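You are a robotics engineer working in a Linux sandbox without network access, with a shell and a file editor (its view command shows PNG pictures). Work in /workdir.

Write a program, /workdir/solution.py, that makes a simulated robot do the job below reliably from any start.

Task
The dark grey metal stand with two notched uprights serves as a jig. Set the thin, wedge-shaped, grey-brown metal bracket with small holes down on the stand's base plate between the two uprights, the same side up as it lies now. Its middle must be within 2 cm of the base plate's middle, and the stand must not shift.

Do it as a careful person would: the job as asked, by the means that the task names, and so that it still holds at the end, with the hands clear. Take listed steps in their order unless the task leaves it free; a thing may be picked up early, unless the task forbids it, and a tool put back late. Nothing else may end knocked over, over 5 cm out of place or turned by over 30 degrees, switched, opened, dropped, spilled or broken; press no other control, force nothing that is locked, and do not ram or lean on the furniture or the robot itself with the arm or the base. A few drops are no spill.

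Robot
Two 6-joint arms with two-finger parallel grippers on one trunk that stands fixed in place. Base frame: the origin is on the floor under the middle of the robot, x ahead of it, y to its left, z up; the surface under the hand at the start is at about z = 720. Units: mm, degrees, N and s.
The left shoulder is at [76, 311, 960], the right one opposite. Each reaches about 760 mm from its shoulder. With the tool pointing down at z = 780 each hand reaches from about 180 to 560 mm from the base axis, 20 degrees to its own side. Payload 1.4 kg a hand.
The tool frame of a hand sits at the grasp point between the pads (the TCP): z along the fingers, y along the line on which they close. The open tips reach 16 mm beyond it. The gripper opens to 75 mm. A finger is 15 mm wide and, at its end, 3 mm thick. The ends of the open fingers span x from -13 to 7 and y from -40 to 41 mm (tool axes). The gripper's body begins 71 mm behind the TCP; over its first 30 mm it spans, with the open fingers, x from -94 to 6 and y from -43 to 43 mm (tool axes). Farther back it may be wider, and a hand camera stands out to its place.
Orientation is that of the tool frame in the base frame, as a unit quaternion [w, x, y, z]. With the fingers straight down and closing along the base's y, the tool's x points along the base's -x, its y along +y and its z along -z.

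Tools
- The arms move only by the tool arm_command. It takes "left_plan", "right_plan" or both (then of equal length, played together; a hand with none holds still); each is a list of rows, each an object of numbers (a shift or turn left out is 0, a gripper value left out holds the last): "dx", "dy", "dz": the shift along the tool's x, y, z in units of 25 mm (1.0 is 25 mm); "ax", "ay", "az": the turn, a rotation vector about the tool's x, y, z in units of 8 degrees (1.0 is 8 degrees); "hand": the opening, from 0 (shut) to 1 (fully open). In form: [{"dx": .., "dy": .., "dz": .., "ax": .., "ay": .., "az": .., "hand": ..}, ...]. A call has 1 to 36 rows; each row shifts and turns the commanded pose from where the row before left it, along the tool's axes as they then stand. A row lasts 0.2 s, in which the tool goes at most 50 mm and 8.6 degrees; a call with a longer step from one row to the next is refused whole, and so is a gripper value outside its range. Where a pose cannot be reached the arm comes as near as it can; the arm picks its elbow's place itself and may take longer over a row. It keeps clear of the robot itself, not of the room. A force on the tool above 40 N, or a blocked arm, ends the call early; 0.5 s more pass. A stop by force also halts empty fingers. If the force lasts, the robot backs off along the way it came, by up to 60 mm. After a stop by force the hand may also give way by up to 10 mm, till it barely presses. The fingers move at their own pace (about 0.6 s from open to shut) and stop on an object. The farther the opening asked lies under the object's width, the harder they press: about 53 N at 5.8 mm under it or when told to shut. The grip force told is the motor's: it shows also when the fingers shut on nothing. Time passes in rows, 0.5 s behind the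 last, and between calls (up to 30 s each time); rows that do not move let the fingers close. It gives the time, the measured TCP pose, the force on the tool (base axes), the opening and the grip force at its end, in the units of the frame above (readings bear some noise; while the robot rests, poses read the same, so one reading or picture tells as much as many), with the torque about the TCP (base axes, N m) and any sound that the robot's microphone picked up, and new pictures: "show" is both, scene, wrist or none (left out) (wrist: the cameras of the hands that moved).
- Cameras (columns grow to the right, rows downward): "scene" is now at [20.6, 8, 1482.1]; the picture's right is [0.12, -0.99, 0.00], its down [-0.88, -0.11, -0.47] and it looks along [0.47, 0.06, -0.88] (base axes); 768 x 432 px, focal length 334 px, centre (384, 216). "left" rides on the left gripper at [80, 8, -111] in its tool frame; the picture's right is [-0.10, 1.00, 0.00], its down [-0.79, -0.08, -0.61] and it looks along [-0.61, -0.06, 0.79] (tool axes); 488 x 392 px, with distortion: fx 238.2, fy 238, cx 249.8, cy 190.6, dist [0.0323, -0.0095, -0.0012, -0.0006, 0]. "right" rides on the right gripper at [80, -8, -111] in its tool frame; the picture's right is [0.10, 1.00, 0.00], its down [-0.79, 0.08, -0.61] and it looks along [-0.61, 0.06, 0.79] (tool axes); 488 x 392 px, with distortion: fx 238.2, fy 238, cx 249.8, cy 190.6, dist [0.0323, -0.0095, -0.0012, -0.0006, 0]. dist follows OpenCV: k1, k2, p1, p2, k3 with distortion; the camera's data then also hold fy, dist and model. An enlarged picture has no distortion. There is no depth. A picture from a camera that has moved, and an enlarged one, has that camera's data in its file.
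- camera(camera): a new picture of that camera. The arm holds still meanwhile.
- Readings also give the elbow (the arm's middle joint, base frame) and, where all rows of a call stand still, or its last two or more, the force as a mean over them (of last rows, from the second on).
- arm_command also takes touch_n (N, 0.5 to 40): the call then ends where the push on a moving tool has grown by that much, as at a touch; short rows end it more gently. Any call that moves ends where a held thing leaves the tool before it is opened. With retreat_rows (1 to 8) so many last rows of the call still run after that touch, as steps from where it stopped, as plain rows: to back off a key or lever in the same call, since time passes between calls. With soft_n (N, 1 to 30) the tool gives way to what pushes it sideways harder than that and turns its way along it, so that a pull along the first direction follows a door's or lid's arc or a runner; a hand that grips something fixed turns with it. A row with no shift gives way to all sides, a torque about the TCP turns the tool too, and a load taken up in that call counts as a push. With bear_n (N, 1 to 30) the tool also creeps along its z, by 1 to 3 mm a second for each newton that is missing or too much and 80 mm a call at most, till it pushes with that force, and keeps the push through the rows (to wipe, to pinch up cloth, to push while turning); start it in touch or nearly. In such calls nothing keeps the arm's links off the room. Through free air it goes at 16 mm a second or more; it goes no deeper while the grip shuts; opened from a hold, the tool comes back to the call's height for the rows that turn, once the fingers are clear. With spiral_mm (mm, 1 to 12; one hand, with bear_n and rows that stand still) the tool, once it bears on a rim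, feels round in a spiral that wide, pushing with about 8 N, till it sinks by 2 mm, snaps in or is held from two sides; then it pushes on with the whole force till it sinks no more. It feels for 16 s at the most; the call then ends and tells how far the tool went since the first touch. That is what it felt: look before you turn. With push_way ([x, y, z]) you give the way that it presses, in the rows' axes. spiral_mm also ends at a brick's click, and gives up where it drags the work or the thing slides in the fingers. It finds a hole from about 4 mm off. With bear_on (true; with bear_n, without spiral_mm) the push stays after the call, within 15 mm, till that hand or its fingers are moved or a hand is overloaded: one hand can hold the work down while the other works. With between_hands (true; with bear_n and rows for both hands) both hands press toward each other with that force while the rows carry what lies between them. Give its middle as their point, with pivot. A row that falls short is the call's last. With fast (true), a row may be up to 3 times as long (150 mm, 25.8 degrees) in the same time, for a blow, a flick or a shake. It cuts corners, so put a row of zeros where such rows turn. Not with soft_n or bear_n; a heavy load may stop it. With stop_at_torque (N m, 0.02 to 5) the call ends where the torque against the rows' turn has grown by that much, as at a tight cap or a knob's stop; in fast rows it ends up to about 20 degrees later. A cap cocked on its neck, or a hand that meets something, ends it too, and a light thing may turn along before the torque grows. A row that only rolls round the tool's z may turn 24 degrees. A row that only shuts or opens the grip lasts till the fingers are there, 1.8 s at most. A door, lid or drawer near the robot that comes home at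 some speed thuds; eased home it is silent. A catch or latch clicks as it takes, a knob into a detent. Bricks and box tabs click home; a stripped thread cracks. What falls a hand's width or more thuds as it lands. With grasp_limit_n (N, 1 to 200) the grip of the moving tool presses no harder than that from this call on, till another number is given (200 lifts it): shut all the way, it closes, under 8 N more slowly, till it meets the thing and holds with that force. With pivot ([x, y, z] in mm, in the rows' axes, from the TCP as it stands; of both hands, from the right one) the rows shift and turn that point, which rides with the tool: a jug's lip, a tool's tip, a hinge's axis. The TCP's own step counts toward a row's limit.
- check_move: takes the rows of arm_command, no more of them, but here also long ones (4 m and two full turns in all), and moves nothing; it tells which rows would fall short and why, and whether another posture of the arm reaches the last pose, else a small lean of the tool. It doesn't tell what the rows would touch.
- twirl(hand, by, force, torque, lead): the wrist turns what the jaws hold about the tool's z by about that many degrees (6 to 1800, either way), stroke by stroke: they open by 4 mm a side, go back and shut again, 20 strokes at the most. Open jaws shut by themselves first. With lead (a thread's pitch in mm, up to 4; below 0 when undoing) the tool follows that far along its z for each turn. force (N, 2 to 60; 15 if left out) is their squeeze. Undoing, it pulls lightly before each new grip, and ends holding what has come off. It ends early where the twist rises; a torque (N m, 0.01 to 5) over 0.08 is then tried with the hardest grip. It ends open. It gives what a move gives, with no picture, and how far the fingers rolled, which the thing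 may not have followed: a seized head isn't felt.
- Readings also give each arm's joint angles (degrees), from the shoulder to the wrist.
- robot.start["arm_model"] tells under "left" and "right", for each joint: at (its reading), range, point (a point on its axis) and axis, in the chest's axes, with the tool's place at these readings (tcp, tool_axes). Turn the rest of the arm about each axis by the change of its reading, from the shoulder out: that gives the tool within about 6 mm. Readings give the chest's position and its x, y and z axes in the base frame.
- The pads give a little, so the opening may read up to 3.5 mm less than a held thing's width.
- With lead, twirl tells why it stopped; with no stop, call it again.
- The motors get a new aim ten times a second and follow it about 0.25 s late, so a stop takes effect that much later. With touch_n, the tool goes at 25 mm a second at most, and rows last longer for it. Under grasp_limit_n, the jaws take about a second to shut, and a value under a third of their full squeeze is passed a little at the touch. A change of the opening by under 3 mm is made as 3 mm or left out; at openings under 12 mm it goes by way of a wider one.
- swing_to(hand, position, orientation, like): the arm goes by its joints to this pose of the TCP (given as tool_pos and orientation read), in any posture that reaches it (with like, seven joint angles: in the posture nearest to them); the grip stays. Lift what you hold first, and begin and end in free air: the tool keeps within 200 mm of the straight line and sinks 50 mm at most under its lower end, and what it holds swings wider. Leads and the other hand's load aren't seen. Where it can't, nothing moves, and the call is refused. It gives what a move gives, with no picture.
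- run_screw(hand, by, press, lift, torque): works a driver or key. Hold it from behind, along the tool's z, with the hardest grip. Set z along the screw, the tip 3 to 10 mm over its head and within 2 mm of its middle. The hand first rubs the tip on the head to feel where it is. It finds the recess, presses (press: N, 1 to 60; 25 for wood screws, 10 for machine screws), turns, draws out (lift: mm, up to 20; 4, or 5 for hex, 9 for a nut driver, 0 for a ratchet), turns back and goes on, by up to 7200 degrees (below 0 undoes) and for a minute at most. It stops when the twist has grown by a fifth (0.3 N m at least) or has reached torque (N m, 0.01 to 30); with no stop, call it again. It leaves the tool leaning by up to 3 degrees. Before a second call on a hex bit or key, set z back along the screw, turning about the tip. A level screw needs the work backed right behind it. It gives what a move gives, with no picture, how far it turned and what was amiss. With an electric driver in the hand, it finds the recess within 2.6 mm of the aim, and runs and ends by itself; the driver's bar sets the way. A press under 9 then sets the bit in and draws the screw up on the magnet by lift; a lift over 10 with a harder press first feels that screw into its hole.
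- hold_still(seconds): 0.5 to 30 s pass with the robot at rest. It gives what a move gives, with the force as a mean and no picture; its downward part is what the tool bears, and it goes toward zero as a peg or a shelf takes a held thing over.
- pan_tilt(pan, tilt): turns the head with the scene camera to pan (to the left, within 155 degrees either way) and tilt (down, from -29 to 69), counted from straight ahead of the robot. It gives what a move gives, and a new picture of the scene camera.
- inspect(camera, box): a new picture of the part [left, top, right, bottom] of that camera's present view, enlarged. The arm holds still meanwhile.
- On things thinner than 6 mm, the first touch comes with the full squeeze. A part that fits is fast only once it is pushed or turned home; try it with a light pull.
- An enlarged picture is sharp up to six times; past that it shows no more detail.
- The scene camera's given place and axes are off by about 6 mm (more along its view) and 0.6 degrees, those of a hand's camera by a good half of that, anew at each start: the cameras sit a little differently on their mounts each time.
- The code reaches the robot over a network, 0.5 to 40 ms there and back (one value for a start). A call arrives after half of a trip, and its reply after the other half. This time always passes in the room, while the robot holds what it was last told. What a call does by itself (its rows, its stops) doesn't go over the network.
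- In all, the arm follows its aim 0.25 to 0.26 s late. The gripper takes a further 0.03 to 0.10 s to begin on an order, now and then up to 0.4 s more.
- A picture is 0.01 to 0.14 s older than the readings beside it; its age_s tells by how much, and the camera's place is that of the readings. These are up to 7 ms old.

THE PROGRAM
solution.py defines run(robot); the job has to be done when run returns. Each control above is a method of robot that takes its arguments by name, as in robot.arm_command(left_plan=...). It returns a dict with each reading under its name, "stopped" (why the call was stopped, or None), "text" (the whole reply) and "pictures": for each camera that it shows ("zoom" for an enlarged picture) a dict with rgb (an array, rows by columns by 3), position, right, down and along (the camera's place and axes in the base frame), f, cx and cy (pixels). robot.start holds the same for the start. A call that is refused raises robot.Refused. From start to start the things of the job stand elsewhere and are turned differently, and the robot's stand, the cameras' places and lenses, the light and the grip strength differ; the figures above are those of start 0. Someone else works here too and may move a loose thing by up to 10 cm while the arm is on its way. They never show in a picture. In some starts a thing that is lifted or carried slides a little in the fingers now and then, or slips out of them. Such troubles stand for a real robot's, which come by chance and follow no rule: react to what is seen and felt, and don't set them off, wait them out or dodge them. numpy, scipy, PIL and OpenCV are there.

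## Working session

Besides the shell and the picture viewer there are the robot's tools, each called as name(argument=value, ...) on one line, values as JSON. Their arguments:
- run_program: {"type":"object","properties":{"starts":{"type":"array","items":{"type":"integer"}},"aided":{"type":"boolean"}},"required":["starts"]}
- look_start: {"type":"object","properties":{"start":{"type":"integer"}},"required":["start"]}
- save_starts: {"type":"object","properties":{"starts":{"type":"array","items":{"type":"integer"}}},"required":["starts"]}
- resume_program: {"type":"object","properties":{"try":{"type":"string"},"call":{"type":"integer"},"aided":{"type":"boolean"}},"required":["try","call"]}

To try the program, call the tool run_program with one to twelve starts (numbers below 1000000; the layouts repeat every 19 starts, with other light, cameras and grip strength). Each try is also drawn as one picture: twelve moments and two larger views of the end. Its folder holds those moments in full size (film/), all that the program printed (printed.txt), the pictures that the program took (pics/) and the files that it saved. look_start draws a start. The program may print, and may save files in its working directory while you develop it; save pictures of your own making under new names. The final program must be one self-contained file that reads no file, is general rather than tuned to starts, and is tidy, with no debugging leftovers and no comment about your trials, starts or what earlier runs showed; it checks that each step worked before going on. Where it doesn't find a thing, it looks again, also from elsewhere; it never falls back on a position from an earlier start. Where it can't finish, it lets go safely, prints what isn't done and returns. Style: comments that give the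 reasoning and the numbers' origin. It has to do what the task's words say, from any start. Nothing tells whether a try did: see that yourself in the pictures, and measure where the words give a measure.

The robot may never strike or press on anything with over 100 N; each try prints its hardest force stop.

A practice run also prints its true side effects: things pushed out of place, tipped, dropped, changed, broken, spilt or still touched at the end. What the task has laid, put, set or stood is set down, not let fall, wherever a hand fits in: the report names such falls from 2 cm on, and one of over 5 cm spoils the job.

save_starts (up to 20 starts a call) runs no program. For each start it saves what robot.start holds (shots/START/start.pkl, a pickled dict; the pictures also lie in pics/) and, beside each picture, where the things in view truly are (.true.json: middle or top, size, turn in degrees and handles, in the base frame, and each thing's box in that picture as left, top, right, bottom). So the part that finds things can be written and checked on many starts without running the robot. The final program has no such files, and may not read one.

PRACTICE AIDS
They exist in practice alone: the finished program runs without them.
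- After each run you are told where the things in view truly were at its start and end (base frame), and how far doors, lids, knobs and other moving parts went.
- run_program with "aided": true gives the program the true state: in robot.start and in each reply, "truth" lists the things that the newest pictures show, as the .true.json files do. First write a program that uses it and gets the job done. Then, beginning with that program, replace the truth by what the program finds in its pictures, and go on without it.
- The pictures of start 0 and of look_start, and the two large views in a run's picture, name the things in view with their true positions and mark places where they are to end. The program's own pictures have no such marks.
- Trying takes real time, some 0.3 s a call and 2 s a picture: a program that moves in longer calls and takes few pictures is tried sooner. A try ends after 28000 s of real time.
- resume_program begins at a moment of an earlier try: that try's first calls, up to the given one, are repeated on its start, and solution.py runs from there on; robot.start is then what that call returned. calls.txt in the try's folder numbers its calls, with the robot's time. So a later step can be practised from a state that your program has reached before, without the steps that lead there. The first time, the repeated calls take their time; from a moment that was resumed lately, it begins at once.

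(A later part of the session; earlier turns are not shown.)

run_program(starts=[55,56,57,58,59,60,61,1034,2001,30017,400003,777777])

```text
start 55: the program ran to its end; ended at 77 s after 75 calls; force stops 0; side effects: none; picture: runs/012_start55/film.png
truly, at the start (base frame, mm): bent shield plate middle [588.0, -59.0, 722.0], turned -135.0 degrees; soldering iron rest middle [453.0, -179.0, 753.0], turned -45.0 degrees; solder sucker plunger middle [518.0, -295.0, 730.0], slid to -0.0 (shut 0.0, open 36.0); red meter probe middle [457.0, -378.0, 727.0], turned -135.0 degrees; blue solder sucker middle [595.0, -218.0, 730.0], turned -135.0 degrees; black meter probe middle [485.0, -406.0, 727.0], turned -135.0 degrees
truly, at the end (base frame, mm): bent shield plate middle [456.0, -179.0, 730.0], turned -134.0 degrees; soldering iron rest middle [453.0, -179.0, 753.0], turned -45.0 degrees; red meter probe middle [457.0, -378.0, 727.0], turned -135.0 degrees; black meter probe middle [485.0, -406.0, 727.0], turned -135.0 degrees; solder sucker plunger middle [518.0, -295.0, 730.0], slid to -0.0 (shut 0.0, open 36.0); red test lead middle [509.0, -472.0, 725.0]; solder sucker release button middle [554.0, -259.0, 743.0], slid to -0.0 (shut 0.0, open 3.0); black test lead middle [545.0, -489.0, 724.0]; blue solder sucker middle [595.0, -218.0, 730.0], turned -135.0 degrees
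truly, parts that move: solder sucker plunger slides from 0 (shut) to 36 (open) mm: -0 at the start, -0 to -0 on the way, -0 at the end; solder sucker release button slides from 0 (shut) to 3 (open) mm: -0 at the start, -0 to -0 on the way, -0 at the end; multimeter dial turns from 0 (shut) to 180 (open) degrees: 0 at the start, 0 to 0 on the way, 0 at the end
Looking again: the bracket lies 17 mm from where it was thought to be.
Looking again: the bracket lies 14 mm from where it was thought to be.
Done: the bracket lies on the base plate, 5 mm from its middle.

start 56: the program ran to its end; ended at 57 s after 55 calls; force stops 0; side effects: none; picture: runs/012_start56/film.png
truly, at the start (base frame, mm): bent shield plate middle [600.0, 72.0, 722.0], turned -135.0 degrees; soldering iron rest middle [533.0, -130.0, 753.0], turned -45.0 degrees; solder sucker plunger middle [553.0, -331.0, 730.0], slid to -0.0 (shut 0.0, open 36.0); blue solder sucker middle [631.0, -253.0, 730.0], turned -135.0 degrees; red meter probe middle [493.0, -413.0, 727.0], turned -135.0 degrees
truly, at the end (base frame, mm): bent shield plate middle [533.0, -128.0, 730.0], turned -136.0 degrees; soldering iron rest middle [533.0, -130.0, 753.0], turned -45.0 degrees; red meter probe middle [493.0, -413.0, 727.0], turned -135.0 degrees; black meter probe middle [521.0, -441.0, 727.0], turned -135.0 degrees; solder sucker plunger middle [553.0, -331.0, 730.0], slid to -0.0 (shut 0.0, open 36.0); red test lead middle [544.0, -507.0, 725.0]; blue solder sucker middle [631.0, -253.0, 730.0], turned -135.0 degrees; black test lead middle [580.0, -524.0, 724.0]
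truly, parts that move: solder sucker plunger slides from 0 (shut) to 36 (open) mm: -0 at the start, -0 to -0 on the way, -0 at the end; solder sucker release button slides from 0 (shut) to 3 (open) mm: -0 at the start, -0 to -0 on the way, -0 at the end; red strip switch turns from -12 (shut) to 12 (open) degrees: -12 at the start, -12 to -12 on the way, -12 at the end; multimeter dial turns from 0 (shut) to 180 (open) degrees: 0 at the start, 0 to 0 on the way, 0 at the end
Done: the bracket lies on the base plate, 5 mm from its middle.

start 57: the program ran to its end; ended at 92 s after 98 calls; force stops 0; side effects: none; picture: runs/012_start57/film.png
truly, at the start (base frame, mm): bent shield plate middle [626.0, 188.0, 722.0], turned -135.0 degrees; soldering iron rest middle [349.0, -160.0, 753.0], turned -45.0 degrees; solder sucker plunger middle [482.0, -260.0, 730.0], slid to -0.0 (shut 0.0, open 36.0); blue solder sucker middle [560.0, -183.0, 730.0], turned -135.0 degrees; red meter probe middle [422.0, -342.0, 727.0], turned -135.0 degrees; black meter probe middle [450.0, -370.0, 727.0], turned -135.0 degrees; block battery middle [644.0, -205.0, 744.0], turned -125.0 degrees; small flux brush middle [655.0, -61.0, 724.0], turned -133.0 degrees; red test lead middle [473.0, -437.0, 725.0]; flux tin lid middle [693.0, -99.0, 739.0], turned -135.0 degrees; multimeter dial middle [643.0, -332.0, 757.0], turned to 0.0 degrees (shut 0.0, open 180.0); tin of flux paste middle [693.0, -99.0, 730.0], turned -135.0 degrees
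truly, at the end (base frame, mm): bent shield plate middle [350.0, -162.0, 730.0], turned -140.0 degrees; soldering iron rest middle [349.0, -160.0, 753.0], turned -45.0 degrees; red meter probe middle [422.0, -342.0, 727.0], turned -135.0 degrees; black meter probe middle [450.0, -370.0, 727.0], turned -135.0 degrees; solder sucker plunger middle [482.0, -260.0, 730.0], slid to -0.0 (shut 0.0, open 36.0); red test lead middle [473.0, -437.0, 725.0]; black test lead middle [509.0, -454.0, 724.0]; blue solder sucker middle [560.0, -183.0, 730.0], turned -135.0 degrees; multimeter dial middle [643.0, -332.0, 757.0], turned to 0.0 degrees (shut 0.0, open 180.0)
truly, parts that move: solder sucker plunger slides from 0 (shut) to 36 (open) mm: -0 at the start, -0 to -0 on the way, -0 at the end; multimeter dial turns from 0 (shut) to 180 (open) degrees: 0 at the start, 0 to 0 on the way, 0 at the end; solder sucker release button slides from 0 (shut) to 3 (open) mm: -0 at the start, -0 to -0 on the way, -0 at the end; red strip switch turns from -12 (shut) to 12 (open) degrees: -12 at the start, -12 to -12 on the way, -12 at the end
Looking again: the bracket lies 19 mm from where it was thought to be.
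Done: the bracket lies on the base plate, 4 mm from its middle.

start 58: the program ran to its end; ended at 77 s after 76 calls; force stops 0; side effects: none; picture: runs/012_start58/film.png
truly, at the start (base frame, mm): bent shield plate middle [657.0, 114.0, 722.0], turned -135.0 degrees; soldering iron rest middle [361.0, -144.0, 753.0], turned -45.0 degrees; solder sucker release button middle [518.0, -295.0, 743.0], slid to -0.0 (shut 0.0, open 3.0); solder sucker plunger middle [482.0, -331.0, 730.0], slid to -0.0 (shut 0.0, open 36.0); blue solder sucker middle [560.0, -253.0, 730.0], turned -135.0 degrees; red meter probe middle [422.0, -413.0, 727.0], turned -135.0 degrees; small flux brush middle [655.0, -132.0, 724.0], turned -133.0 degrees; black meter probe middle [450.0, -441.0, 727.0], turned -135.0 degrees; block battery middle [644.0, -276.0, 744.0], turned -125.0 degrees; flux tin lid middle [693.0, -170.0, 739.0], turned -135.0 degrees; tin of flux paste middle [693.0, -170.0, 730.0], turned -135.0 degrees
truly, at the end (base frame, mm): bent shield plate middle [361.0, -141.0, 730.0], turned -134.0 degrees; soldering iron rest middle [361.0, -144.0, 753.0], turned -45.0 degrees; red meter probe middle [422.0, -413.0, 727.0], turned -135.0 degrees; black meter probe middle [450.0, -441.0, 727.0], turned -135.0 degrees; solder sucker plunger middle [482.0, -331.0, 730.0], slid to -0.0 (shut 0.0, open 36.0); red test lead middle [473.0, -507.0, 725.0]; blue solder sucker middle [560.0, -253.0, 730.0], turned -135.0 degrees; black test lead middle [509.0, -524.0, 724.0]; multimeter dial middle [643.0, -402.0, 757.0], turned to 0.0 degrees (shut 0.0, open 180.0)
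truly, parts that move: solder sucker release button slides from 0 (shut) to 3 (open) mm: -0 at the start, -0 to -0 on the way, -0 at the end; solder sucker plunger slides from 0 (shut) to 36 (open) mm: -0 at the start, -0 to -0 on the way, -0 at the end; multimeter dial turns from 0 (shut) to 180 (open) degrees: 0 at the start, 0 to 0 on the way, 0 at the end; red strip switch turns from -12 (shut) to 12 (open) degrees: -12 at the start, -12 to -12 on the way, -12 at the end
Done: the bracket lies on the base plate, 6 mm from its middle.

start 59: the program ran to its end; ended at 58 s after 58 calls; force stops 0; side effects: none; picture: runs/012_start59/film.png
truly, at the start (base frame, mm): bent shield plate middle [595.0, 120.0, 722.0], turned -135.0 degrees; soldering iron rest middle [347.0, -156.0, 753.0], turned -45.0 degrees; solder sucker plunger middle [482.0, -331.0, 730.0], slid to -0.0 (shut 0.0, open 36.0); blue solder sucker middle [560.0, -253.0, 730.0], turned -135.0 degrees; red meter probe middle [422.0, -413.0, 727.0], turned -135.0 degrees; black meter probe middle [450.0, -441.0, 727.0], turned -135.0 degrees; small flux brush middle [655.0, -132.0, 724.0], turned -133.0 degrees; block battery middle [644.0, -276.0, 744.0], turned -125.0 degrees; flux tin lid middle [693.0, -170.0, 739.0], turned -135.0 degrees
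truly, at the end (base frame, mm): bent shield plate middle [346.0, -152.0, 730.0], turned -132.0 degrees; soldering iron rest middle [347.0, -156.0, 753.0], turned -45.0 degrees; red meter probe middle [422.0, -413.0, 727.0], turned -135.0 degrees; black meter probe middle [450.0, -441.0, 727.0], turned -135.0 degrees; solder sucker plunger middle [482.0, -331.0, 730.0], slid to -0.0 (shut 0.0, open 36.0); red test lead middle [473.0, -507.0, 725.0]; blue solder sucker middle [560.0, -253.0, 730.0], turned -135.0 degrees; black test lead middle [509.0, -524.0, 724.0]; multimeter dial middle [643.0, -402.0, 757.0], turned to 0.0 degrees (shut 0.0, open 180.0)
truly, parts that move: solder sucker plunger slides from 0 (shut) to 36 (open) mm: -0 at the start, -0 to -0 on the way, -0 at the end; multimeter dial turns from 0 (shut) to 180 (open) degrees: 0 at the start, 0 to 0 on the way, 0 at the end; solder sucker release button slides from 0 (shut) to 3 (open) mm: -0 at the start, -0 to -0 on the way, -0 at the end; red strip switch turns from -12 (shut) to 12 (open) degrees: -12 at the start, -12 to -12 on the way, -12 at the end
Done: the bracket lies on the base plate, 7 mm from its middle.

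start 60: the program ran to its end; ended at 62 s after 64 calls; force stops 0; side effects: none; picture: runs/012_start60/film.png
truly, at the start (base frame, mm): bent shield plate middle [596.0, 111.0, 722.0], turned -135.0 degrees; soldering iron rest middle [598.0, -93.0, 753.0], turned -45.0 degrees; solder sucker plunger middle [589.0, -295.0, 730.0], slid to -0.0 (shut 0.0, open 36.0); red meter probe middle [528.0, -377.0, 727.0], turned -135.0 degrees; blue solder sucker middle [666.0, -218.0, 730.0], turned -135.0 degrees; black meter probe middle [556.0, -406.0, 727.0], turned -135.0 degrees
truly, at the end (base frame, mm): bent shield plate middle [599.0, -94.0, 730.0], turned -133.0 degrees; soldering iron rest middle [598.0, -93.0, 753.0], turned -45.0 degrees; red meter probe middle [528.0, -377.0, 727.0], turned -135.0 degrees; black meter probe middle [556.0, -406.0, 727.0], turned -135.0 degrees; solder sucker plunger middle [589.0, -295.0, 730.0], slid to -0.0 (shut 0.0, open 36.0); red test lead middle [580.0, -472.0, 725.0]
truly, parts that move: solder sucker plunger slides from 0 (shut) to 36 (open) mm: -0 at the start, -0 to -0 on the way, -0 at the end; solder sucker release button slides from 0 (shut) to 3 (open) mm: -0 at the start, -0 to -0 on the way, -0 at the end; multimeter dial turns from 0 (shut) to 180 (open) degrees: 0 at the start, 0 to 0 on the way, 0 at the end
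Looking again: the bracket lies 17 mm from where it was thought to be.
Done: the bracket lies on the base plate, 4 mm from its middle.

start 61: the program ran to its end; ended at 44 s after 47 calls; force stops 0; side effects: none; picture: runs/012_start61/film.png
truly, at the start (base frame, mm): bent shield plate middle [490.0, -5.0, 722.0], turned -135.0 degrees; soldering iron rest middle [321.0, -154.0, 753.0], turned -45.0 degrees; solder sucker plunger middle [447.0, -295.0, 730.0], slid to -0.0 (shut 0.0, open 36.0); red meter probe middle [387.0, -378.0, 727.0], turned -135.0 degrees; blue solder sucker middle [524.0, -218.0, 730.0], turned -135.0 degrees; black meter probe middle [415.0, -406.0, 727.0], turned -135.0 degrees; red test lead middle [438.0, -472.0, 725.0]; block battery middle [608.0, -240.0, 744.0], turned -125.0 degrees; black test lead middle [474.0, -489.0, 724.0]; teal multimeter middle [615.0, -375.0, 741.0], turned -135.0 degrees; small flux brush middle [619.0, -97.0, 724.0], turned -133.0 degrees
truly, at the end (base frame, mm): bent shield plate middle [321.0, -153.0, 730.0], turned -135.0 degrees; soldering iron rest middle [321.0, -154.0, 753.0], turned -45.0 degrees; red meter probe middle [387.0, -378.0, 727.0], turned -135.0 degrees; black meter probe middle [415.0, -406.0, 727.0], turned -135.0 degrees; red test lead middle [438.0, -472.0, 725.0]; black test lead middle [474.0, -489.0, 724.0]; blue solder sucker middle [524.0, -218.0, 730.0], turned -135.0 degrees; multimeter dial middle [607.0, -367.0, 757.0], turned to 0.0 degrees (shut 0.0, open 180.0); teal multimeter middle [615.0, -375.0, 741.0], turned -135.0 degrees; block battery middle [608.0, -240.0, 744.0], turned -125.0 degrees
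truly, parts that move: solder sucker plunger slides from 0 (shut) to 36 (open) mm: -0 at the start, -0 to -0 on the way, -0 at the end; multimeter dial turns from 0 (shut) to 180 (open) degrees: 0 at the start, 0 to 0 on the way, 0 at the end; solder sucker release button slides from 0 (shut) to 3 (open) mm: -0 at the start, -0 to -0 on the way, -0 at the end; red strip switch turns from -12 (shut) to 12 (open) degrees: -12 at the start, -12 to -12 on the way, -12 at the end
Looking again: the bracket lies 15 mm from where it was thought to be.
Done: the bracket lies on the base plate, 4 mm from its middle.

start 1034: the program ran to its end; ended at 37 s after 42 calls; force stops 0; side effects: none; picture: runs/012_start1034/film.png
truly, at the start (base frame, mm): bent shield plate middle [518.0, -48.0, 722.0], turned -135.0 degrees; soldering iron rest middle [373.0, -23.0, 753.0], turned -45.0 degrees; solder sucker plunger middle [482.0, -260.0, 730.0], slid to -0.0 (shut 0.0, open 36.0); solder sucker release button middle [518.0, -224.0, 743.0], slid to -0.0 (shut 0.0, open 3.0); red meter probe middle [422.0, -342.0, 727.0], turned -135.0 degrees; black meter probe middle [450.0, -370.0, 727.0], turned -135.0 degrees; blue solder sucker middle [560.0, -183.0, 730.0], turned -135.0 degrees; red test lead middle [473.0, -437.0, 725.0]; block battery middle [643.0, -205.0, 744.0], turned -125.0 degrees; multimeter dial middle [643.0, -332.0, 757.0], turned to 0.0 degrees (shut 0.0, open 180.0); black test lead middle [509.0, -454.0, 724.0]; teal multimeter middle [651.0, -339.0, 741.0], turned -135.0 degrees; small flux brush middle [655.0, -61.0, 724.0], turned -133.0 degrees; flux tin lid middle [693.0, -99.0, 739.0], turned -135.0 degrees; tin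 of flux paste middle [693.0, -99.0, 730.0], turned -135.0 degrees; reel of solder wire middle [741.0, -229.0, 737.0], turned -135.0 degrees
truly, at the end (base frame, mm): bent shield plate middle [371.0, -24.0, 730.0], turned -135.0 degrees; soldering iron rest middle [373.0, -23.0, 753.0], turned -45.0 degrees; red meter probe middle [422.0, -342.0, 727.0], turned -135.0 degrees; black meter probe middle [450.0, -370.0, 727.0], turned -135.0 degrees; solder sucker plunger middle [482.0, -260.0, 730.0], slid to -0.0 (shut 0.0, open 36.0); red test lead middle [473.0, -437.0, 725.0]; solder sucker release button middle [518.0, -224.0, 743.0], slid to -0.0 (shut 0.0, open 3.0); black test lead middle [509.0, -454.0, 724.0]; blue solder sucker middle [560.0, -183.0, 730.0], turned -135.0 degrees; multimeter dial middle [643.0, -332.0, 757.0], turned to 0.0 degrees (shut 0.0, open 180.0)
truly, parts that move: solder sucker plunger slides from 0 (shut) to 36 (open) mm: -0 at the start, -0 to -0 on the way, -0 at the end; solder sucker release button slides from 0 (shut) to 3 (open) mm: -0 at the start, -0 to -0 on the way, -0 at the end; multimeter dial turns from 0 (shut) to 180 (open) degrees: 0 at the start, 0 to 0 on the way, 0 at the end
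Done: the bracket lies on the base plate, 0 mm from its middle.

start 2001: the program ran to its end; ended at 34 s after 35 calls; force stops 0; side effects: none; picture: runs/012_start2001/film.png
truly, at the start (base frame, mm): bent shield plate middle [523.0, 100.0, 722.0], turned -135.0 degrees; soldering iron rest middle [473.0, -196.0, 753.0], turned -45.0 degrees; red meter probe middle [457.0, -378.0, 727.0], turned -135.0 degrees; blue solder sucker middle [595.0, -218.0, 730.0], turned -135.0 degrees; black meter probe middle [485.0, -406.0, 727.0], turned -135.0 degrees
truly, at the end (base frame, mm): bent shield plate middle [479.0, -199.0, 730.0], turned -135.0 degrees; soldering iron rest middle [473.0, -196.0, 753.0], turned -45.0 degrees; red meter probe middle [457.0, -378.0, 727.0], turned -135.0 degrees; black meter probe middle [485.0, -406.0, 727.0], turned -135.0 degrees; solder sucker plunger middle [518.0, -295.0, 730.0], slid to -0.0 (shut 0.0, open 36.0); red test lead middle [509.0, -472.0, 725.0]; solder sucker release button middle [554.0, -259.0, 743.0], slid to -0.0 (shut 0.0, open 3.0); black test lead middle [545.0, -489.0, 724.0]; blue solder sucker middle [595.0, -218.0, 730.0], turned -135.0 degrees
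truly, parts that move: solder sucker plunger slides from 0 (shut) to 36 (open) mm: -0 at the start, -0 to -0 on the way, -0 at the end; solder sucker release button slides from 0 (shut) to 3 (open) mm: -0 at the start, -0 to -0 on the way, -0 at the end; multimeter dial turns from 0 (shut) to 180 (open) degrees: 0 at the start, 0 to 0 on the way, 0 at the end
Looking again: the bracket is not in the fingers.
Done: the bracket lies on the base plate, 9 mm from its middle.

start 30017: the program ran to its end; ended at 55 s after 57 calls; force stops 0; side effects: none; picture: runs/012_start30017/film.png
truly, at the start (base frame, mm): bent shield plate middle [604.0, -10.0, 722.0], turned -135.0 degrees; soldering iron rest middle [522.0, -180.0, 753.0], turned -45.0 degrees; solder sucker plunger middle [482.0, -331.0, 730.0], slid to -0.0 (shut 0.0, open 36.0); blue solder sucker middle [560.0, -253.0, 730.0], turned -135.0 degrees; red meter probe middle [422.0, -413.0, 727.0], turned -135.0 degrees; black meter probe middle [450.0, -441.0, 727.0], turned -135.0 degrees; block battery middle [643.0, -276.0, 744.0], turned -125.0 degrees; small flux brush middle [655.0, -132.0, 724.0], turned -133.0 degrees; red test lead middle [473.0, -507.0, 725.0]; flux tin lid middle [693.0, -170.0, 739.0], turned -135.0 degrees; multimeter dial middle [643.0, -402.0, 757.0], turned to 0.0 degrees (shut 0.0, open 180.0); tin of flux paste middle [693.0, -170.0, 730.0], turned -135.0 degrees; black test lead middle [509.0, -525.0, 724.0]; teal multimeter middle [651.0, -410.0, 741.0], turned -135.0 degrees
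truly, at the end (base frame, mm): bent shield plate middle [523.0, -183.0, 730.0], turned -136.0 degrees; soldering iron rest middle [522.0, -180.0, 753.0], turned -45.0 degrees; red meter probe middle [422.0, -413.0, 727.0], turned -135.0 degrees; black meter probe middle [450.0, -441.0, 727.0], turned -135.0 degrees; solder sucker plunger middle [482.0, -331.0, 730.0], slid to -0.0 (shut 0.0, open 36.0); solder sucker release button middle [518.0, -295.0, 743.0], slid to -0.0 (shut 0.0, open 3.0); red test lead middle [473.0, -507.0, 725.0]; blue solder sucker middle [560.0, -253.0, 730.0], turned -135.0 degrees; black test lead middle [509.0, -525.0, 724.0]; multimeter dial middle [643.0, -402.0, 757.0], turned to 0.0 degrees (shut 0.0, open 180.0); block battery middle [643.0, -276.0, 744.0], turned -125.0 degrees
truly, parts that move: solder sucker plunger slides from 0 (shut) to 36 (open) mm: -0 at the start, -0 to -0 on the way, -0 at the end; multimeter dial turns from 0 (shut) to 180 (open) degrees: 0 at the start, 0 to 0 on the way, 0 at the end; solder sucker release button slides from 0 (shut) to 3 (open) mm: -0 at the start, -0 to -0 on the way, -0 at the end; red strip switch turns from -12 (shut) to 12 (open) degrees: -12 at the start, -12 to -12 on the way, -12 at the end
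Done: the bracket lies on the base plate, 4 mm from its middle.

start 400003: the program ran to its end; ended at 90 s after 85 calls; force stops 0; side effects: none; picture: runs/012_start400003/film.png
truly, at the start (base frame, mm): bent shield plate middle [628.0, 93.0, 722.0], turned -135.0 degrees; soldering iron rest middle [501.0, -98.0, 753.0], turned -45.0 degrees; solder sucker plunger middle [553.0, -331.0, 730.0], slid to -0.0 (shut 0.0, open 36.0); blue solder sucker middle [630.0, -253.0, 730.0], turned -135.0 degrees; red meter probe middle [493.0, -413.0, 727.0], turned -135.0 degrees; black meter probe middle [521.0, -441.0, 727.0], turned -135.0 degrees; small flux brush middle [726.0, -132.0, 724.0], turned -133.0 degrees; flux tin lid middle [764.0, -170.0, 739.0], turned -135.0 degrees; tin of flux paste middle [764.0, -170.0, 730.0], turned -135.0 degrees
truly, at the end (base frame, mm): bent shield plate middle [502.0, -99.0, 730.0], turned -134.0 degrees; soldering iron rest middle [501.0, -98.0, 753.0], turned -45.0 degrees; red meter probe middle [493.0, -413.0, 727.0], turned -135.0 degrees; black meter probe middle [521.0, -441.0, 727.0], turned -135.0 degrees; solder sucker plunger middle [553.0, -331.0, 730.0], slid to -0.0 (shut 0.0, open 36.0); red test lead middle [544.0, -507.0, 725.0]; blue solder sucker middle [630.0, -253.0, 730.0], turned -135.0 degrees; black test lead middle [580.0, -525.0, 724.0]
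truly, parts that move: solder sucker plunger slides from 0 (shut) to 36 (open) mm: -0 at the start, -0 to -0 on the way, -0 at the end; solder sucker release button slides from 0 (shut) to 3 (open) mm: -0 at the start, -0 to -0 on the way, -0 at the end; red strip switch turns from -12 (shut) to 12 (open) degrees: -12 at the start, -12 to -12 on the way, -12 at the end; multimeter dial turns from 0 (shut) to 180 (open) degrees: 0 at the start, 0 to 0 on the way, 0 at the end
Done: the bracket lies on the base plate, 4 mm from its middle.

start 777777: the program ran to its end; ended at 97 s after 98 calls; force stops 0; side effects: none; picture: runs/012_start777777/film.png
truly, at the start (base frame, mm): bent shield plate middle [600.0, 97.0, 722.0], turned -135.0 degrees; soldering iron rest middle [388.0, -124.0, 753.0], turned -45.0 degrees; red meter probe middle [457.0, -378.0, 727.0], turned -135.0 degrees; blue solder sucker middle [595.0, -218.0, 730.0], turned -135.0 degrees; black meter probe middle [485.0, -406.0, 727.0], turned -135.0 degrees; small flux brush middle [690.0, -97.0, 724.0], turned -133.0 degrees
truly, at the end (base frame, mm): bent shield plate middle [384.0, -122.0, 730.0], turned -130.0 degrees; soldering iron rest middle [388.0, -124.0, 753.0], turned -45.0 degrees; red meter probe middle [457.0, -378.0, 727.0], turned -135.0 degrees; black meter probe middle [485.0, -406.0, 727.0], turned -135.0 degrees; solder sucker plunger middle [518.0, -295.0, 730.0], slid to -0.0 (shut 0.0, open 36.0); red test lead middle [509.0, -472.0, 725.0]; black test lead middle [545.0, -489.0, 724.0]; blue solder sucker middle [595.0, -218.0, 730.0], turned -135.0 degrees
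truly, parts that move: solder sucker plunger slides from 0 (shut) to 36 (open) mm: -0 at the start, -0 to -0 on the way, -0 at the end; solder sucker release button slides from 0 (shut) to 3 (open) mm: -0 at the start, -0 to -0 on the way, -0 at the end; red strip switch turns from -12 (shut) to 12 (open) degrees: -12 at the start, -12 to -12 on the way, -12 at the end; multimeter dial turns from 0 (shut) to 180 (open) degrees: 0 at the start, 0 to 0 on the way, 0 at the end
Looking again: the bracket lies 15 mm from where it was thought to be.
Looking again: the bracket lies 15 mm from where it was thought to be.
Looking again: the hand found nothing under it.
Done: the bracket lies on the base plate, 5 mm from its middle.
```

```bash
cd /workdir && cat src/a_head.py src/b_vision.py
```

```text
"""Set the wedge-shaped bracket down on the middle of the stand's base plate.

The bracket is a 1 mm sheet, too thin to be taken by its edges, but one of its long edges is bent
up into a low lip. The hand pinches that lip. The work goes in rounds:

1. With both arms drawn back, the head camera finds the stand and the bracket.
2. If the bracket lies on the middle of the base plate, the job is done.
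3. If no hand can both pinch it and reach the stand, shut fingertips slide it to a better place.
4. Otherwise a hand pinches it, carries it low over the mat, brings it in between the uprights
   from the side and sets it down.

The arms' readings are off by millimetres and degrees, so near the work every aim is taken from the
hand's own camera. Any surprise (a thing has been moved, the grip has missed, the bracket has
slipped) ends the round, and the next one begins with a new look.

Units are mm and degrees. A pose is a 4 x 4 matrix in the base frame.
"""
import contextlib
import copy
import functools
import itertools
import math
from collections import namedtuple

import cv2
import numpy as np
from scipy.spatial.transform import Rotation

TABLE_Z = 720.0

# Bracket, measured in enlarged pictures. Its frame lies under the middle of its outline, with x
# toward the narrow end and z up. The outline runs anticlockwise; its second edge bears the lip.
BRACKET_OUTLINE = np.array([[45.0, -10.5], [45.0, -1.0], [-45.0, 27.7], [-45.0, -27.7]])
SHEET, LIP_HEIGHT = 1.0, 4.7
LIP_HEADING = 162.3             # from the narrow to the wide end
PINCH_AT = (-5.0, 14.4, SHEET)  # on the lip, abreast of the centre of mass, so that it hangs level
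PRESS_AT = (-10.0, -1.0, SHEET)  # on the centre of mass, so that it slides without turning
MIDDLE = (-3.0, 0.0, 0.0)        # between that and the outline's middle, so that either ends in place

# Stand, measured likewise. Its frame lies under the middle of the base plate, with x along it.
PLATE_LENGTH, PLATE_WIDTH, PLATE_TOP = 199.0, 68.5, 8.0
UPRIGHT_X, UPRIGHT_THICKNESS, UPRIGHT_WIDTH = 78.0, 4.0, 60.0
UPRIGHT_HEIGHTS = (57.0, 67.0)

# A hand's pose is that of its tool frame moved to the corner of the fingertips that touches first.
TIP = np.array([5.0, 0.0, 16.0])
FULL_OPENING = 75.0
PINCH_OPENING = 27.0    # the inner finger lands well inside the sheet, which is 36 mm wide there
RELEASE_OPENING = 14.0  # under 12 mm the gripper would go by way of a wider opening anyway

SAFE_HEIGHT = 135.0  # every part of the hand is well above the uprights
LOOK_HEIGHT = 90.0   # still above them, and near enough for the hand's camera to measure
HOVER_HEIGHT = 14.0  # clear of the lip despite the error of that first measurement
CARRY_HEIGHT = 36.0  # clears the plate despite 12 mm of sag; a slip from here is a short fall
GOOD_ENOUGH = 11.0   # the 20 mm allowed, less 7 to the centre of mass and 2 for the error of measuring
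ROUNDS = 16          # a job takes two to five, and each mishap costs one or two more


class Setback(Exception):
    """The round cannot go on; the message says why."""


class Stuck(Exception):
    """Another round would not help; the message says why."""


# ---------------------------------------------------------------------------------------- poses

def shift(x=0.0, y=0.0, z=0.0):
    pose = np.eye(4)
    pose[:3, 3] = x, y, z
    return pose


def turn(x=0.0, y=0.0, z=0.0):
    """The pose that is turned by this rotation vector."""
    pose = np.eye(4)
    pose[:3, :3] = cv2.Rodrigues(np.radians(np.array([x, y, z], float)))[0]
    return pose


def inverse(pose):
    return np.linalg.inv(pose)


def apply(pose, points):
    """Points given in a frame (or in each of a stack of frames), in the frame above it."""
    return points @ np.swapaxes(pose[..., :3, :3], -1, -2) + pose[..., None, :3, 3]


def yaw_of(pose):
    return np.degrees(np.arctan2(pose[1, 0], pose[0, 0]))


def slope_of(pose):
    return np.degrees(np.arccos(np.clip(pose[2, 2], -1, 1)))


def level(pose, z=None):
    """The same place and heading without any slope, at another height if one is given."""
    return shift(*pose[:2, 3], pose[2, 3] if z is None else z) @ turn(z=yaw_of(pose))


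def turn_between(a, b):
    """The rotation vector, in a's axes, that leads from a to b."""
    return Rotation.from_matrix(a[:3, :3].T @ b[:3, :3]).as_rotvec(degrees=True)


def apart(a, b):
    """The distance between two poses as seen from above."""
    return float(np.linalg.norm(a[:2, 3] - b[:2, 3]))


def steps_along(poses, longest, widest):
    """Straight lines through the poses, cut into steps no longer and no wider in angle than given."""
    steps = [poses[0]]
    for a, b in zip(poses, poses[1:]):
        way, angle = b[:3, 3] - a[:3, 3], turn_between(a, b)
        count = int(max(np.linalg.norm(way) / longest, np.linalg.norm(angle) / widest)) + 1
        steps += [shift(*way * s) @ a @ turn(*angle * s) for s in np.arange(1, count + 1) / count]
    return np.array(steps)


def hand_down(heading, tilt, roll=0.0):
    """Fingers pointing down, then tilted forward toward the heading; the camera rides behind."""
    return turn(z=heading) @ turn(y=180.0 - tilt) @ turn(z=roll)


def box_corners(low, high):
    return np.array(list(itertools.product(*zip(low, high))), float)


def upright_box(end):
    """The lowest and the highest corner of the upright at this end (1 or -1) of the stand."""
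    x = end * UPRIGHT_X
    return (np.array([x - UPRIGHT_THICKNESS / 2, -UPRIGHT_WIDTH / 2, 0.0]),
            np.array([x + UPRIGHT_THICKNESS / 2, UPRIGHT_WIDTH / 2, max(UPRIGHT_HEIGHTS)]))


PLATE_BOX = (np.array([-PLATE_LENGTH / 2, -PLATE_WIDTH / 2, 0.0]),
             np.array([PLATE_LENGTH / 2, PLATE_WIDTH / 2, PLATE_TOP]))
BRACKET_CORNERS = np.array([[*corner, z] for corner in BRACKET_OUTLINE for z in (0.0, LIP_HEIGHT)])
# The middle and the half width of the square that holds all that the hands can reach on the table.
WORK_AREA, WORK_REACH = shift(480.0, 0.0, TABLE_Z), 400.0


def finger_points(opening, sign):
    """Points over one finger, in the hand's frame: a pyramid 78 mm long with a blunt end."""
    return np.array([[2.0 - s * (10.0 + 0.76 * back), sign * (opening / 2 + t * (3.0 + 0.36 * back)), -back]
                     for back in np.linspace(0, 78, 7) for s in (0, 0.5, 1) for t in (0, 1)])


def over_plate(pose, stand):
    x, y, _ = (inverse(stand) @ pose)[:3, 3]
    return abs(x) < PLATE_LENGTH / 2 and abs(y) < PLATE_WIDTH / 2


# --------------------------------------------------------------------------------------- seeing

# A colour is (brightness, greenness, blueness) on a logarithmic scale, less that of the green mat
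# in the same picture. This takes out each camera's gain and cast. Values as measured in pictures.
MAT, BROWN, STEEL = np.array([[0.0, 0.0, 0.0], [-0.5, -0.07, -0.22], [-0.3, -0.14, 0.07]], np.float32)
SPREAD = np.array([0.35, 0.045, 0.1], np.float32)

Shape = namedtuple("Shape", "colour outline heights")  # heights: of the outline's edges in turn
RECTANGLE = np.array([[0.5, -0.5], [0.5, 0.5], [-0.5, 0.5], [-0.5, -0.5]])
BRACKET = Shape(BROWN, BRACKET_OUTLINE, (SHEET, LIP_HEIGHT, SHEET, SHEET))
# The uprights mirror their surroundings, so the stand is told by its plate. The head sees all of
# that; a hand's camera looks from so low that it sees only the bay between the uprights.
PLATE = Shape(STEEL, RECTANGLE * [PLATE_LENGTH, PLATE_WIDTH], (PLATE_TOP,) * 4)
BAY = Shape(STEEL, RECTANGLE * [2 * UPRIGHT_X - UPRIGHT_THICKNESS, PLATE_WIDTH], (PLATE_TOP,) * 4)


def likeness(colours, colour):
    """From 1 for this very colour to 0 for quite another. Shade counts for less than glare."""
    off = (colours - colour) / SPREAD
    off[..., 0] *= np.where(off[..., 0] < 0, 0.5, 1.0)
    return np.exp(-0.5 * np.sum(off ** 2, axis=-1))


class View:
    """A picture and its camera. Where the picture shows nothing of use, its colours are NaN."""

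    def __init__(self, picture):
        self.place = np.array(picture["position"], float)
        self.axes = np.array([picture["right"], picture["down"], picture["along"]], float)
        self.focal = np.array([picture["f"], picture.get("fy", picture["f"])])
        self.centre = np.array([picture["cx"], picture["cy"]]) - 0.5
        self.distortion = picture.get("dist", np.zeros(5))[:2]  # the other terms come to under a pixel
        smooth = cv2.GaussianBlur(np.asarray(picture["rgb"], np.float32), (0, 0), 1.0)
        red, green, blue = cv2.split(np.log(smooth + 8.0))  # the offset tames the grain in the dark
        colours = np.dstack([(red + green + blue) / 3, green - (red + blue) / 2, blue - red])
        # The mat is the greenest of the large areas that are neither dark, blue nor yellow.
        plain = colours[(np.abs(colours[..., 2]) < 0.35) & (colours[..., 0] > np.median(colours[..., 0]) - 0.3)]
        self.colours = colours - np.median(plain[plain[:, 1] >= np.percentile(plain[:, 1], 90) - 0.05], axis=0)

    def corrected(self, correction):
        """The same picture, with its camera moved by this pose."""
        view = copy.copy(self)
        view.place, view.axes = apply(correction, self.place[None])[0], self.axes @ correction[:3, :3].T
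        return view

    def pixels(self, points):
        local = (points - self.place) @ self.axes.T
        flat = local[..., :2] / np.maximum(local[..., 2:], 1.0)
        square = np.minimum(np.sum(flat ** 2, axis=-1, keepdims=True), 2.5)  # the picture's corners are at 1.8
        return flat * (1 + self.distortion[0] * square + self.distortion[1] * square ** 2) * self.focal + self.centre

    def at(self, pixels):
        """The colours at a table of pixel places."""
        return cv2.remap(self.colours, np.clip(pixels, -9, 9999).astype(np.float32), None, cv2.INTER_LINEAR,
                         borderValue=(np.nan,) * 3)

    def cover(self, points, margin, colour=np.nan):
        """Blank out, or paint over, what these points span and so many pixels round it."""
        hull = cv2.convexHull(np.clip(self.pixels(points), -9999, 9999).round().astype(np.int32))
        mask = cv2.fillConvexPoly(np.zeros(self.colours.shape[:2], np.uint8), hull, 1)
        self.colours[cv2.dilate(mask, disc(margin)) > 0] = colour

    def box_round(self, points):
        """The part of the picture that holds these points, as inspect takes it."""
        pixels = np.clip(self.pixels(points), 0, self.colours.shape[1::-1])
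        return [int(side) for side in (*pixels.min(axis=0), *pixels.max(axis=0))]

    def from_above(self, pose, reach, cell):
        """The colours of this frame's xy plane, in square cells: rows along x, columns along y."""
        line = np.arange(-round(reach / cell), round(reach / cell) + 1) * cell
        grid = np.stack([*np.meshgrid(line, line, indexing="ij"), np.zeros((len(line),) * 2)], axis=-1)
        return self.at(self.pixels(apply(pose, grid)))


def disc(radius):
    return cv2.getStructuringElement(cv2.MORPH_ELLIPSE, (2 * round(radius) + 1,) * 2)


def filled(outline, size):
    """A square mask of this size, filled within an outline given in cells from its middle."""
    corners = ((outline[:, ::-1] + size // 2) * 16).round().astype(np.int32)
    return cv2.fillConvexPoly(np.zeros((size, size), np.float32), cv2.convexHull(corners), 1.0, shift=4)


def search(view, shape, around, reach, yaws, count=1):
    """Where in this frame's plane the shape's colour fills its outline and is absent just outside.

    Returns the best places as (score, pose); the score is 1 for a perfect match.
    """
    cell, rim = 2.0, 4
    half = int(np.linalg.norm(shape.outline, axis=1).max() / cell) + rim + 2
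    like = likeness(view.from_above(around @ shift(z=shape.heights[0]), reach + half * cell, cell), shape.colour)
    like, known = np.nan_to_num(like).astype(np.float32), np.isfinite(like).astype(np.float32)

    def mean(mask, if_hidden):
        total, seen = (cv2.matchTemplate(layer, mask, cv2.TM_CCORR) / mask.sum() for layer in (like, known))
        doubt = np.maximum(0.4 - seen, 0.0)  # a place that is mostly out of sight must not win
        return (total + doubt * if_hidden) / (seen + doubt)

    scores = []
    for yaw in yaws:
        inside = filled(shape.outline @ turn(z=yaw)[:2, :2].T / cell, 2 * half + 1)
        scores.append(mean(inside, 0.0) - mean(cv2.dilate(inside, disc(rim)) - inside, 1.0))
    best, which = np.max(scores, axis=0), np.argmax(scores, axis=0)
    found = []
    for _ in range(count):
        row, column = np.unravel_index(best.argmax(), best.shape)
        x, y = (np.array([row, column]) - len(best) // 2) * cell
        found.append((float(best[row, column]), around @ shift(x, y) @ turn(z=yaws[which[row, column]])))
        cv2.circle(best, (int(column), int(row)), half, -1.0, -1)
    return found


def silhouette(view, shape, pose):
    """Points every 3 mm along the shape's edges as the camera sees them, and their normals in the picture."""
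    eye = apply(inverse(pose), view.place[None])[0]
    points, ways = [], []
    for a, b, height in zip(shape.outline, np.roll(shape.outline, -1, axis=0), shape.heights):
        length = np.linalg.norm(b - a)
        way = (b - a) / length
        faces_eye = np.dot(eye[:2] - a, [way[1], -way[0]]) > 0
        for along in np.arange(2.0, length - 1.0, 3.0):
            points.append([*(a + way * along), 0.0 if faces_eye else height])
            ways.append([*way, 0.0])
    points = np.array(points)
    ways = view.pixels(apply(pose, points + ways)) - view.pixels(apply(pose, points))
    normals = ways[:, ::-1] * [-1, 1]
    return points, normals / np.maximum(np.linalg.norm(normals, axis=1, keepdims=True), 1e-9)


def find_edges(view, colour, pixels, normals, reach):
    """Along each normal, how far away the colour ends and how clearly; NaN where that is hidden."""
    width = 3
    offsets = np.arange(-reach - width - 0.5, reach + width + 1.0)
    beside = normals[:, ::-1] * [-1, 1]
    lines = np.mean([view.at((pixels + beside * side)[:, None] + offsets[:, None] * normals[:, None])
                     for side in (-1.0, 0.0, 1.0)], axis=0)
    means = np.lib.stride_tricks.sliding_window_view(lines, width, axis=1).mean(axis=-1)
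    like = np.sqrt(likeness(means, colour))
    shaded = np.clip((-0.6 - means[..., 0]) / 0.3, 0.0, 1.0)  # side faces and the lip are nearly black
    contrast = np.linalg.norm((means[:, width:] - means[:, :-width]) / SPREAD, axis=-1)
    strength = contrast * np.maximum(like, shaded)[:, :-width] * (1.0 - 0.8 * like[:, width:])
    hidden = np.isnan(strength[:, reach + 1])
    strength = np.nan_to_num(strength)
    rows, peak = np.arange(len(pixels)), strength[:, 1:-1].argmax(axis=1) + 1
    before, top, after = (strength[rows, peak + step] for step in (-1, 0, 1))
    fraction = np.clip(0.5 * (after - before) / np.maximum(2 * top - before - after, 1e-6), -1.0, 1.0)
    return peak - reach - 1 + fraction, np.where(hidden, np.nan, top)


def fit(view, shape, guess, leeway):
    """The pose at which the shape's edges lie on those in the picture, and the share of them that do.

    leeway says how far off the guess may well be: along its x, y and z, and about them.
    """
    def posed(change):
        return guess @ shift(*change[:3]) @ turn(*change[3:])

    change, leeway = np.zeros(6), np.array(leeway, float)
    scale = view.focal[0] / np.linalg.norm(guess[:3, 3] - view.place)  # pixels to the mm
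    for reach in (round(7 * scale) + 2, round(4 * scale) + 2, round(2 * scale) + 2, 3):
        points, normals = silhouette(view, shape, posed(change))
        pixels = view.pixels(apply(posed(change), points))
        offsets, strength = find_edges(view, shape.colour, pixels, normals, reach)
        targets = pixels + offsets[:, None] * normals
        clear = np.clip(np.nan_to_num(strength) - 0.5, 0.0, 1.0)

        def misses(change):
            return np.sum((view.pixels(apply(posed(change), points)) - targets) * normals, axis=1)

        for tolerance in (reach, reach / 2, reach / 3):
            miss = misses(change)
            slopes = np.array([misses(change + step) - miss for step in np.eye(6) * 0.01]) / 0.01
            # Neighbouring points err alike, so each counts as if it were good to 2 pixels only.
            weighted = slopes * clear / (1 + (miss / tolerance) ** 2) ** 2 / 2.0 ** 2
            change = change - np.linalg.solve(weighted @ slopes.T + np.diag(leeway ** -2.0),
                                              weighted @ miss + change / leeway ** 2)
    matched = np.sum((clear > 0.3) & (np.abs(misses(change)) < 1.0 + 0.7 * scale))
    return posed(change), matched / max(np.isfinite(strength).sum(), 0.4 * len(points))


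def find_near(view, shape, guesses, reach, leeway):
    """The best pose of the shape near any of the guesses, and how good it is, from 0 to 2."""
    found = []
    for guess in guesses:
        score, rough = search(view, shape, guess, reach, np.arange(-12, 13, 4))[0]
        pose, share = fit(view, shape, rough, leeway)
        found.append((pose, score + share))
    return max(found, key=lambda pair: pair[1])


class Ground:
    """A map of the mat: how far each place is from its rim and from the loose things on it."""

    CELL = 2.0

    def __init__(self, view, stand, bracket):
        _, parts, sizes, _ = cv2.connectedComponentsWithStats(self.green(view))
        largest = parts == 1 + sizes[1:, cv2.CC_STAT_AREA].argmax()
        mat = cv2.fillConvexPoly(np.zeros(parts.shape, np.uint8), cv2.convexHull(np.argwhere(largest)[:, ::-1]), 1)
        view.cover(apply(bracket, BRACKET_CORNERS), 6, MAT)
        faintly_green = self.green(view, 0.05)
        for box in (PLATE_BOX, upright_box(1), upright_box(-1)):
            view.cover(apply(stand, box_corners(*box)), 6, MAT)
        self.under_stand = cv2.erode(np.uint8(self.green(view) > faintly_green), disc(1))
        # The rim itself is worn and stained, and a spot of under 100 square mm is no thing either.
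        _, parts, sizes, _ = cv2.connectedComponentsWithStats(np.uint8(cv2.erode(mat, disc(6)) > self.green(view)))
        free = (parts == 0) | (sizes[parts, cv2.CC_STAT_AREA] * self.CELL ** 2 < 100.0)
        self.rim, self.things = (cv2.distanceTransform(np.uint8(mask), cv2.DIST_L2, 5) * self.CELL
                                 for mask in (mat, free))

    def green(self, view, least=0.2):
        """Where the mat shows. The median takes out specks and stains under 5 mm wide."""
        return cv2.medianBlur(np.uint8(likeness(view.from_above(WORK_AREA, WORK_REACH, self.CELL), MAT) > least), 5)

    def bared(self, view):
        """The area in which a new view shows plain mat where the stand was. An arm in the way adds none."""
        return np.sum(self.under_stand & self.green(view, 0.5)) * self.CELL ** 2

    def cells(self, points):
        cells = np.round((points[..., :2] - WORK_AREA[:2, 3]) / self.CELL).astype(int) + len(self.rim) // 2
        return tuple(np.moveaxis(np.clip(cells, 0, len(self.rim) - 1), -1, 0))

    def to_rim(self, points):
        return self.rim[self.cells(points)]

    def to_things(self, points):
        return self.things[self.cells(points)]
```

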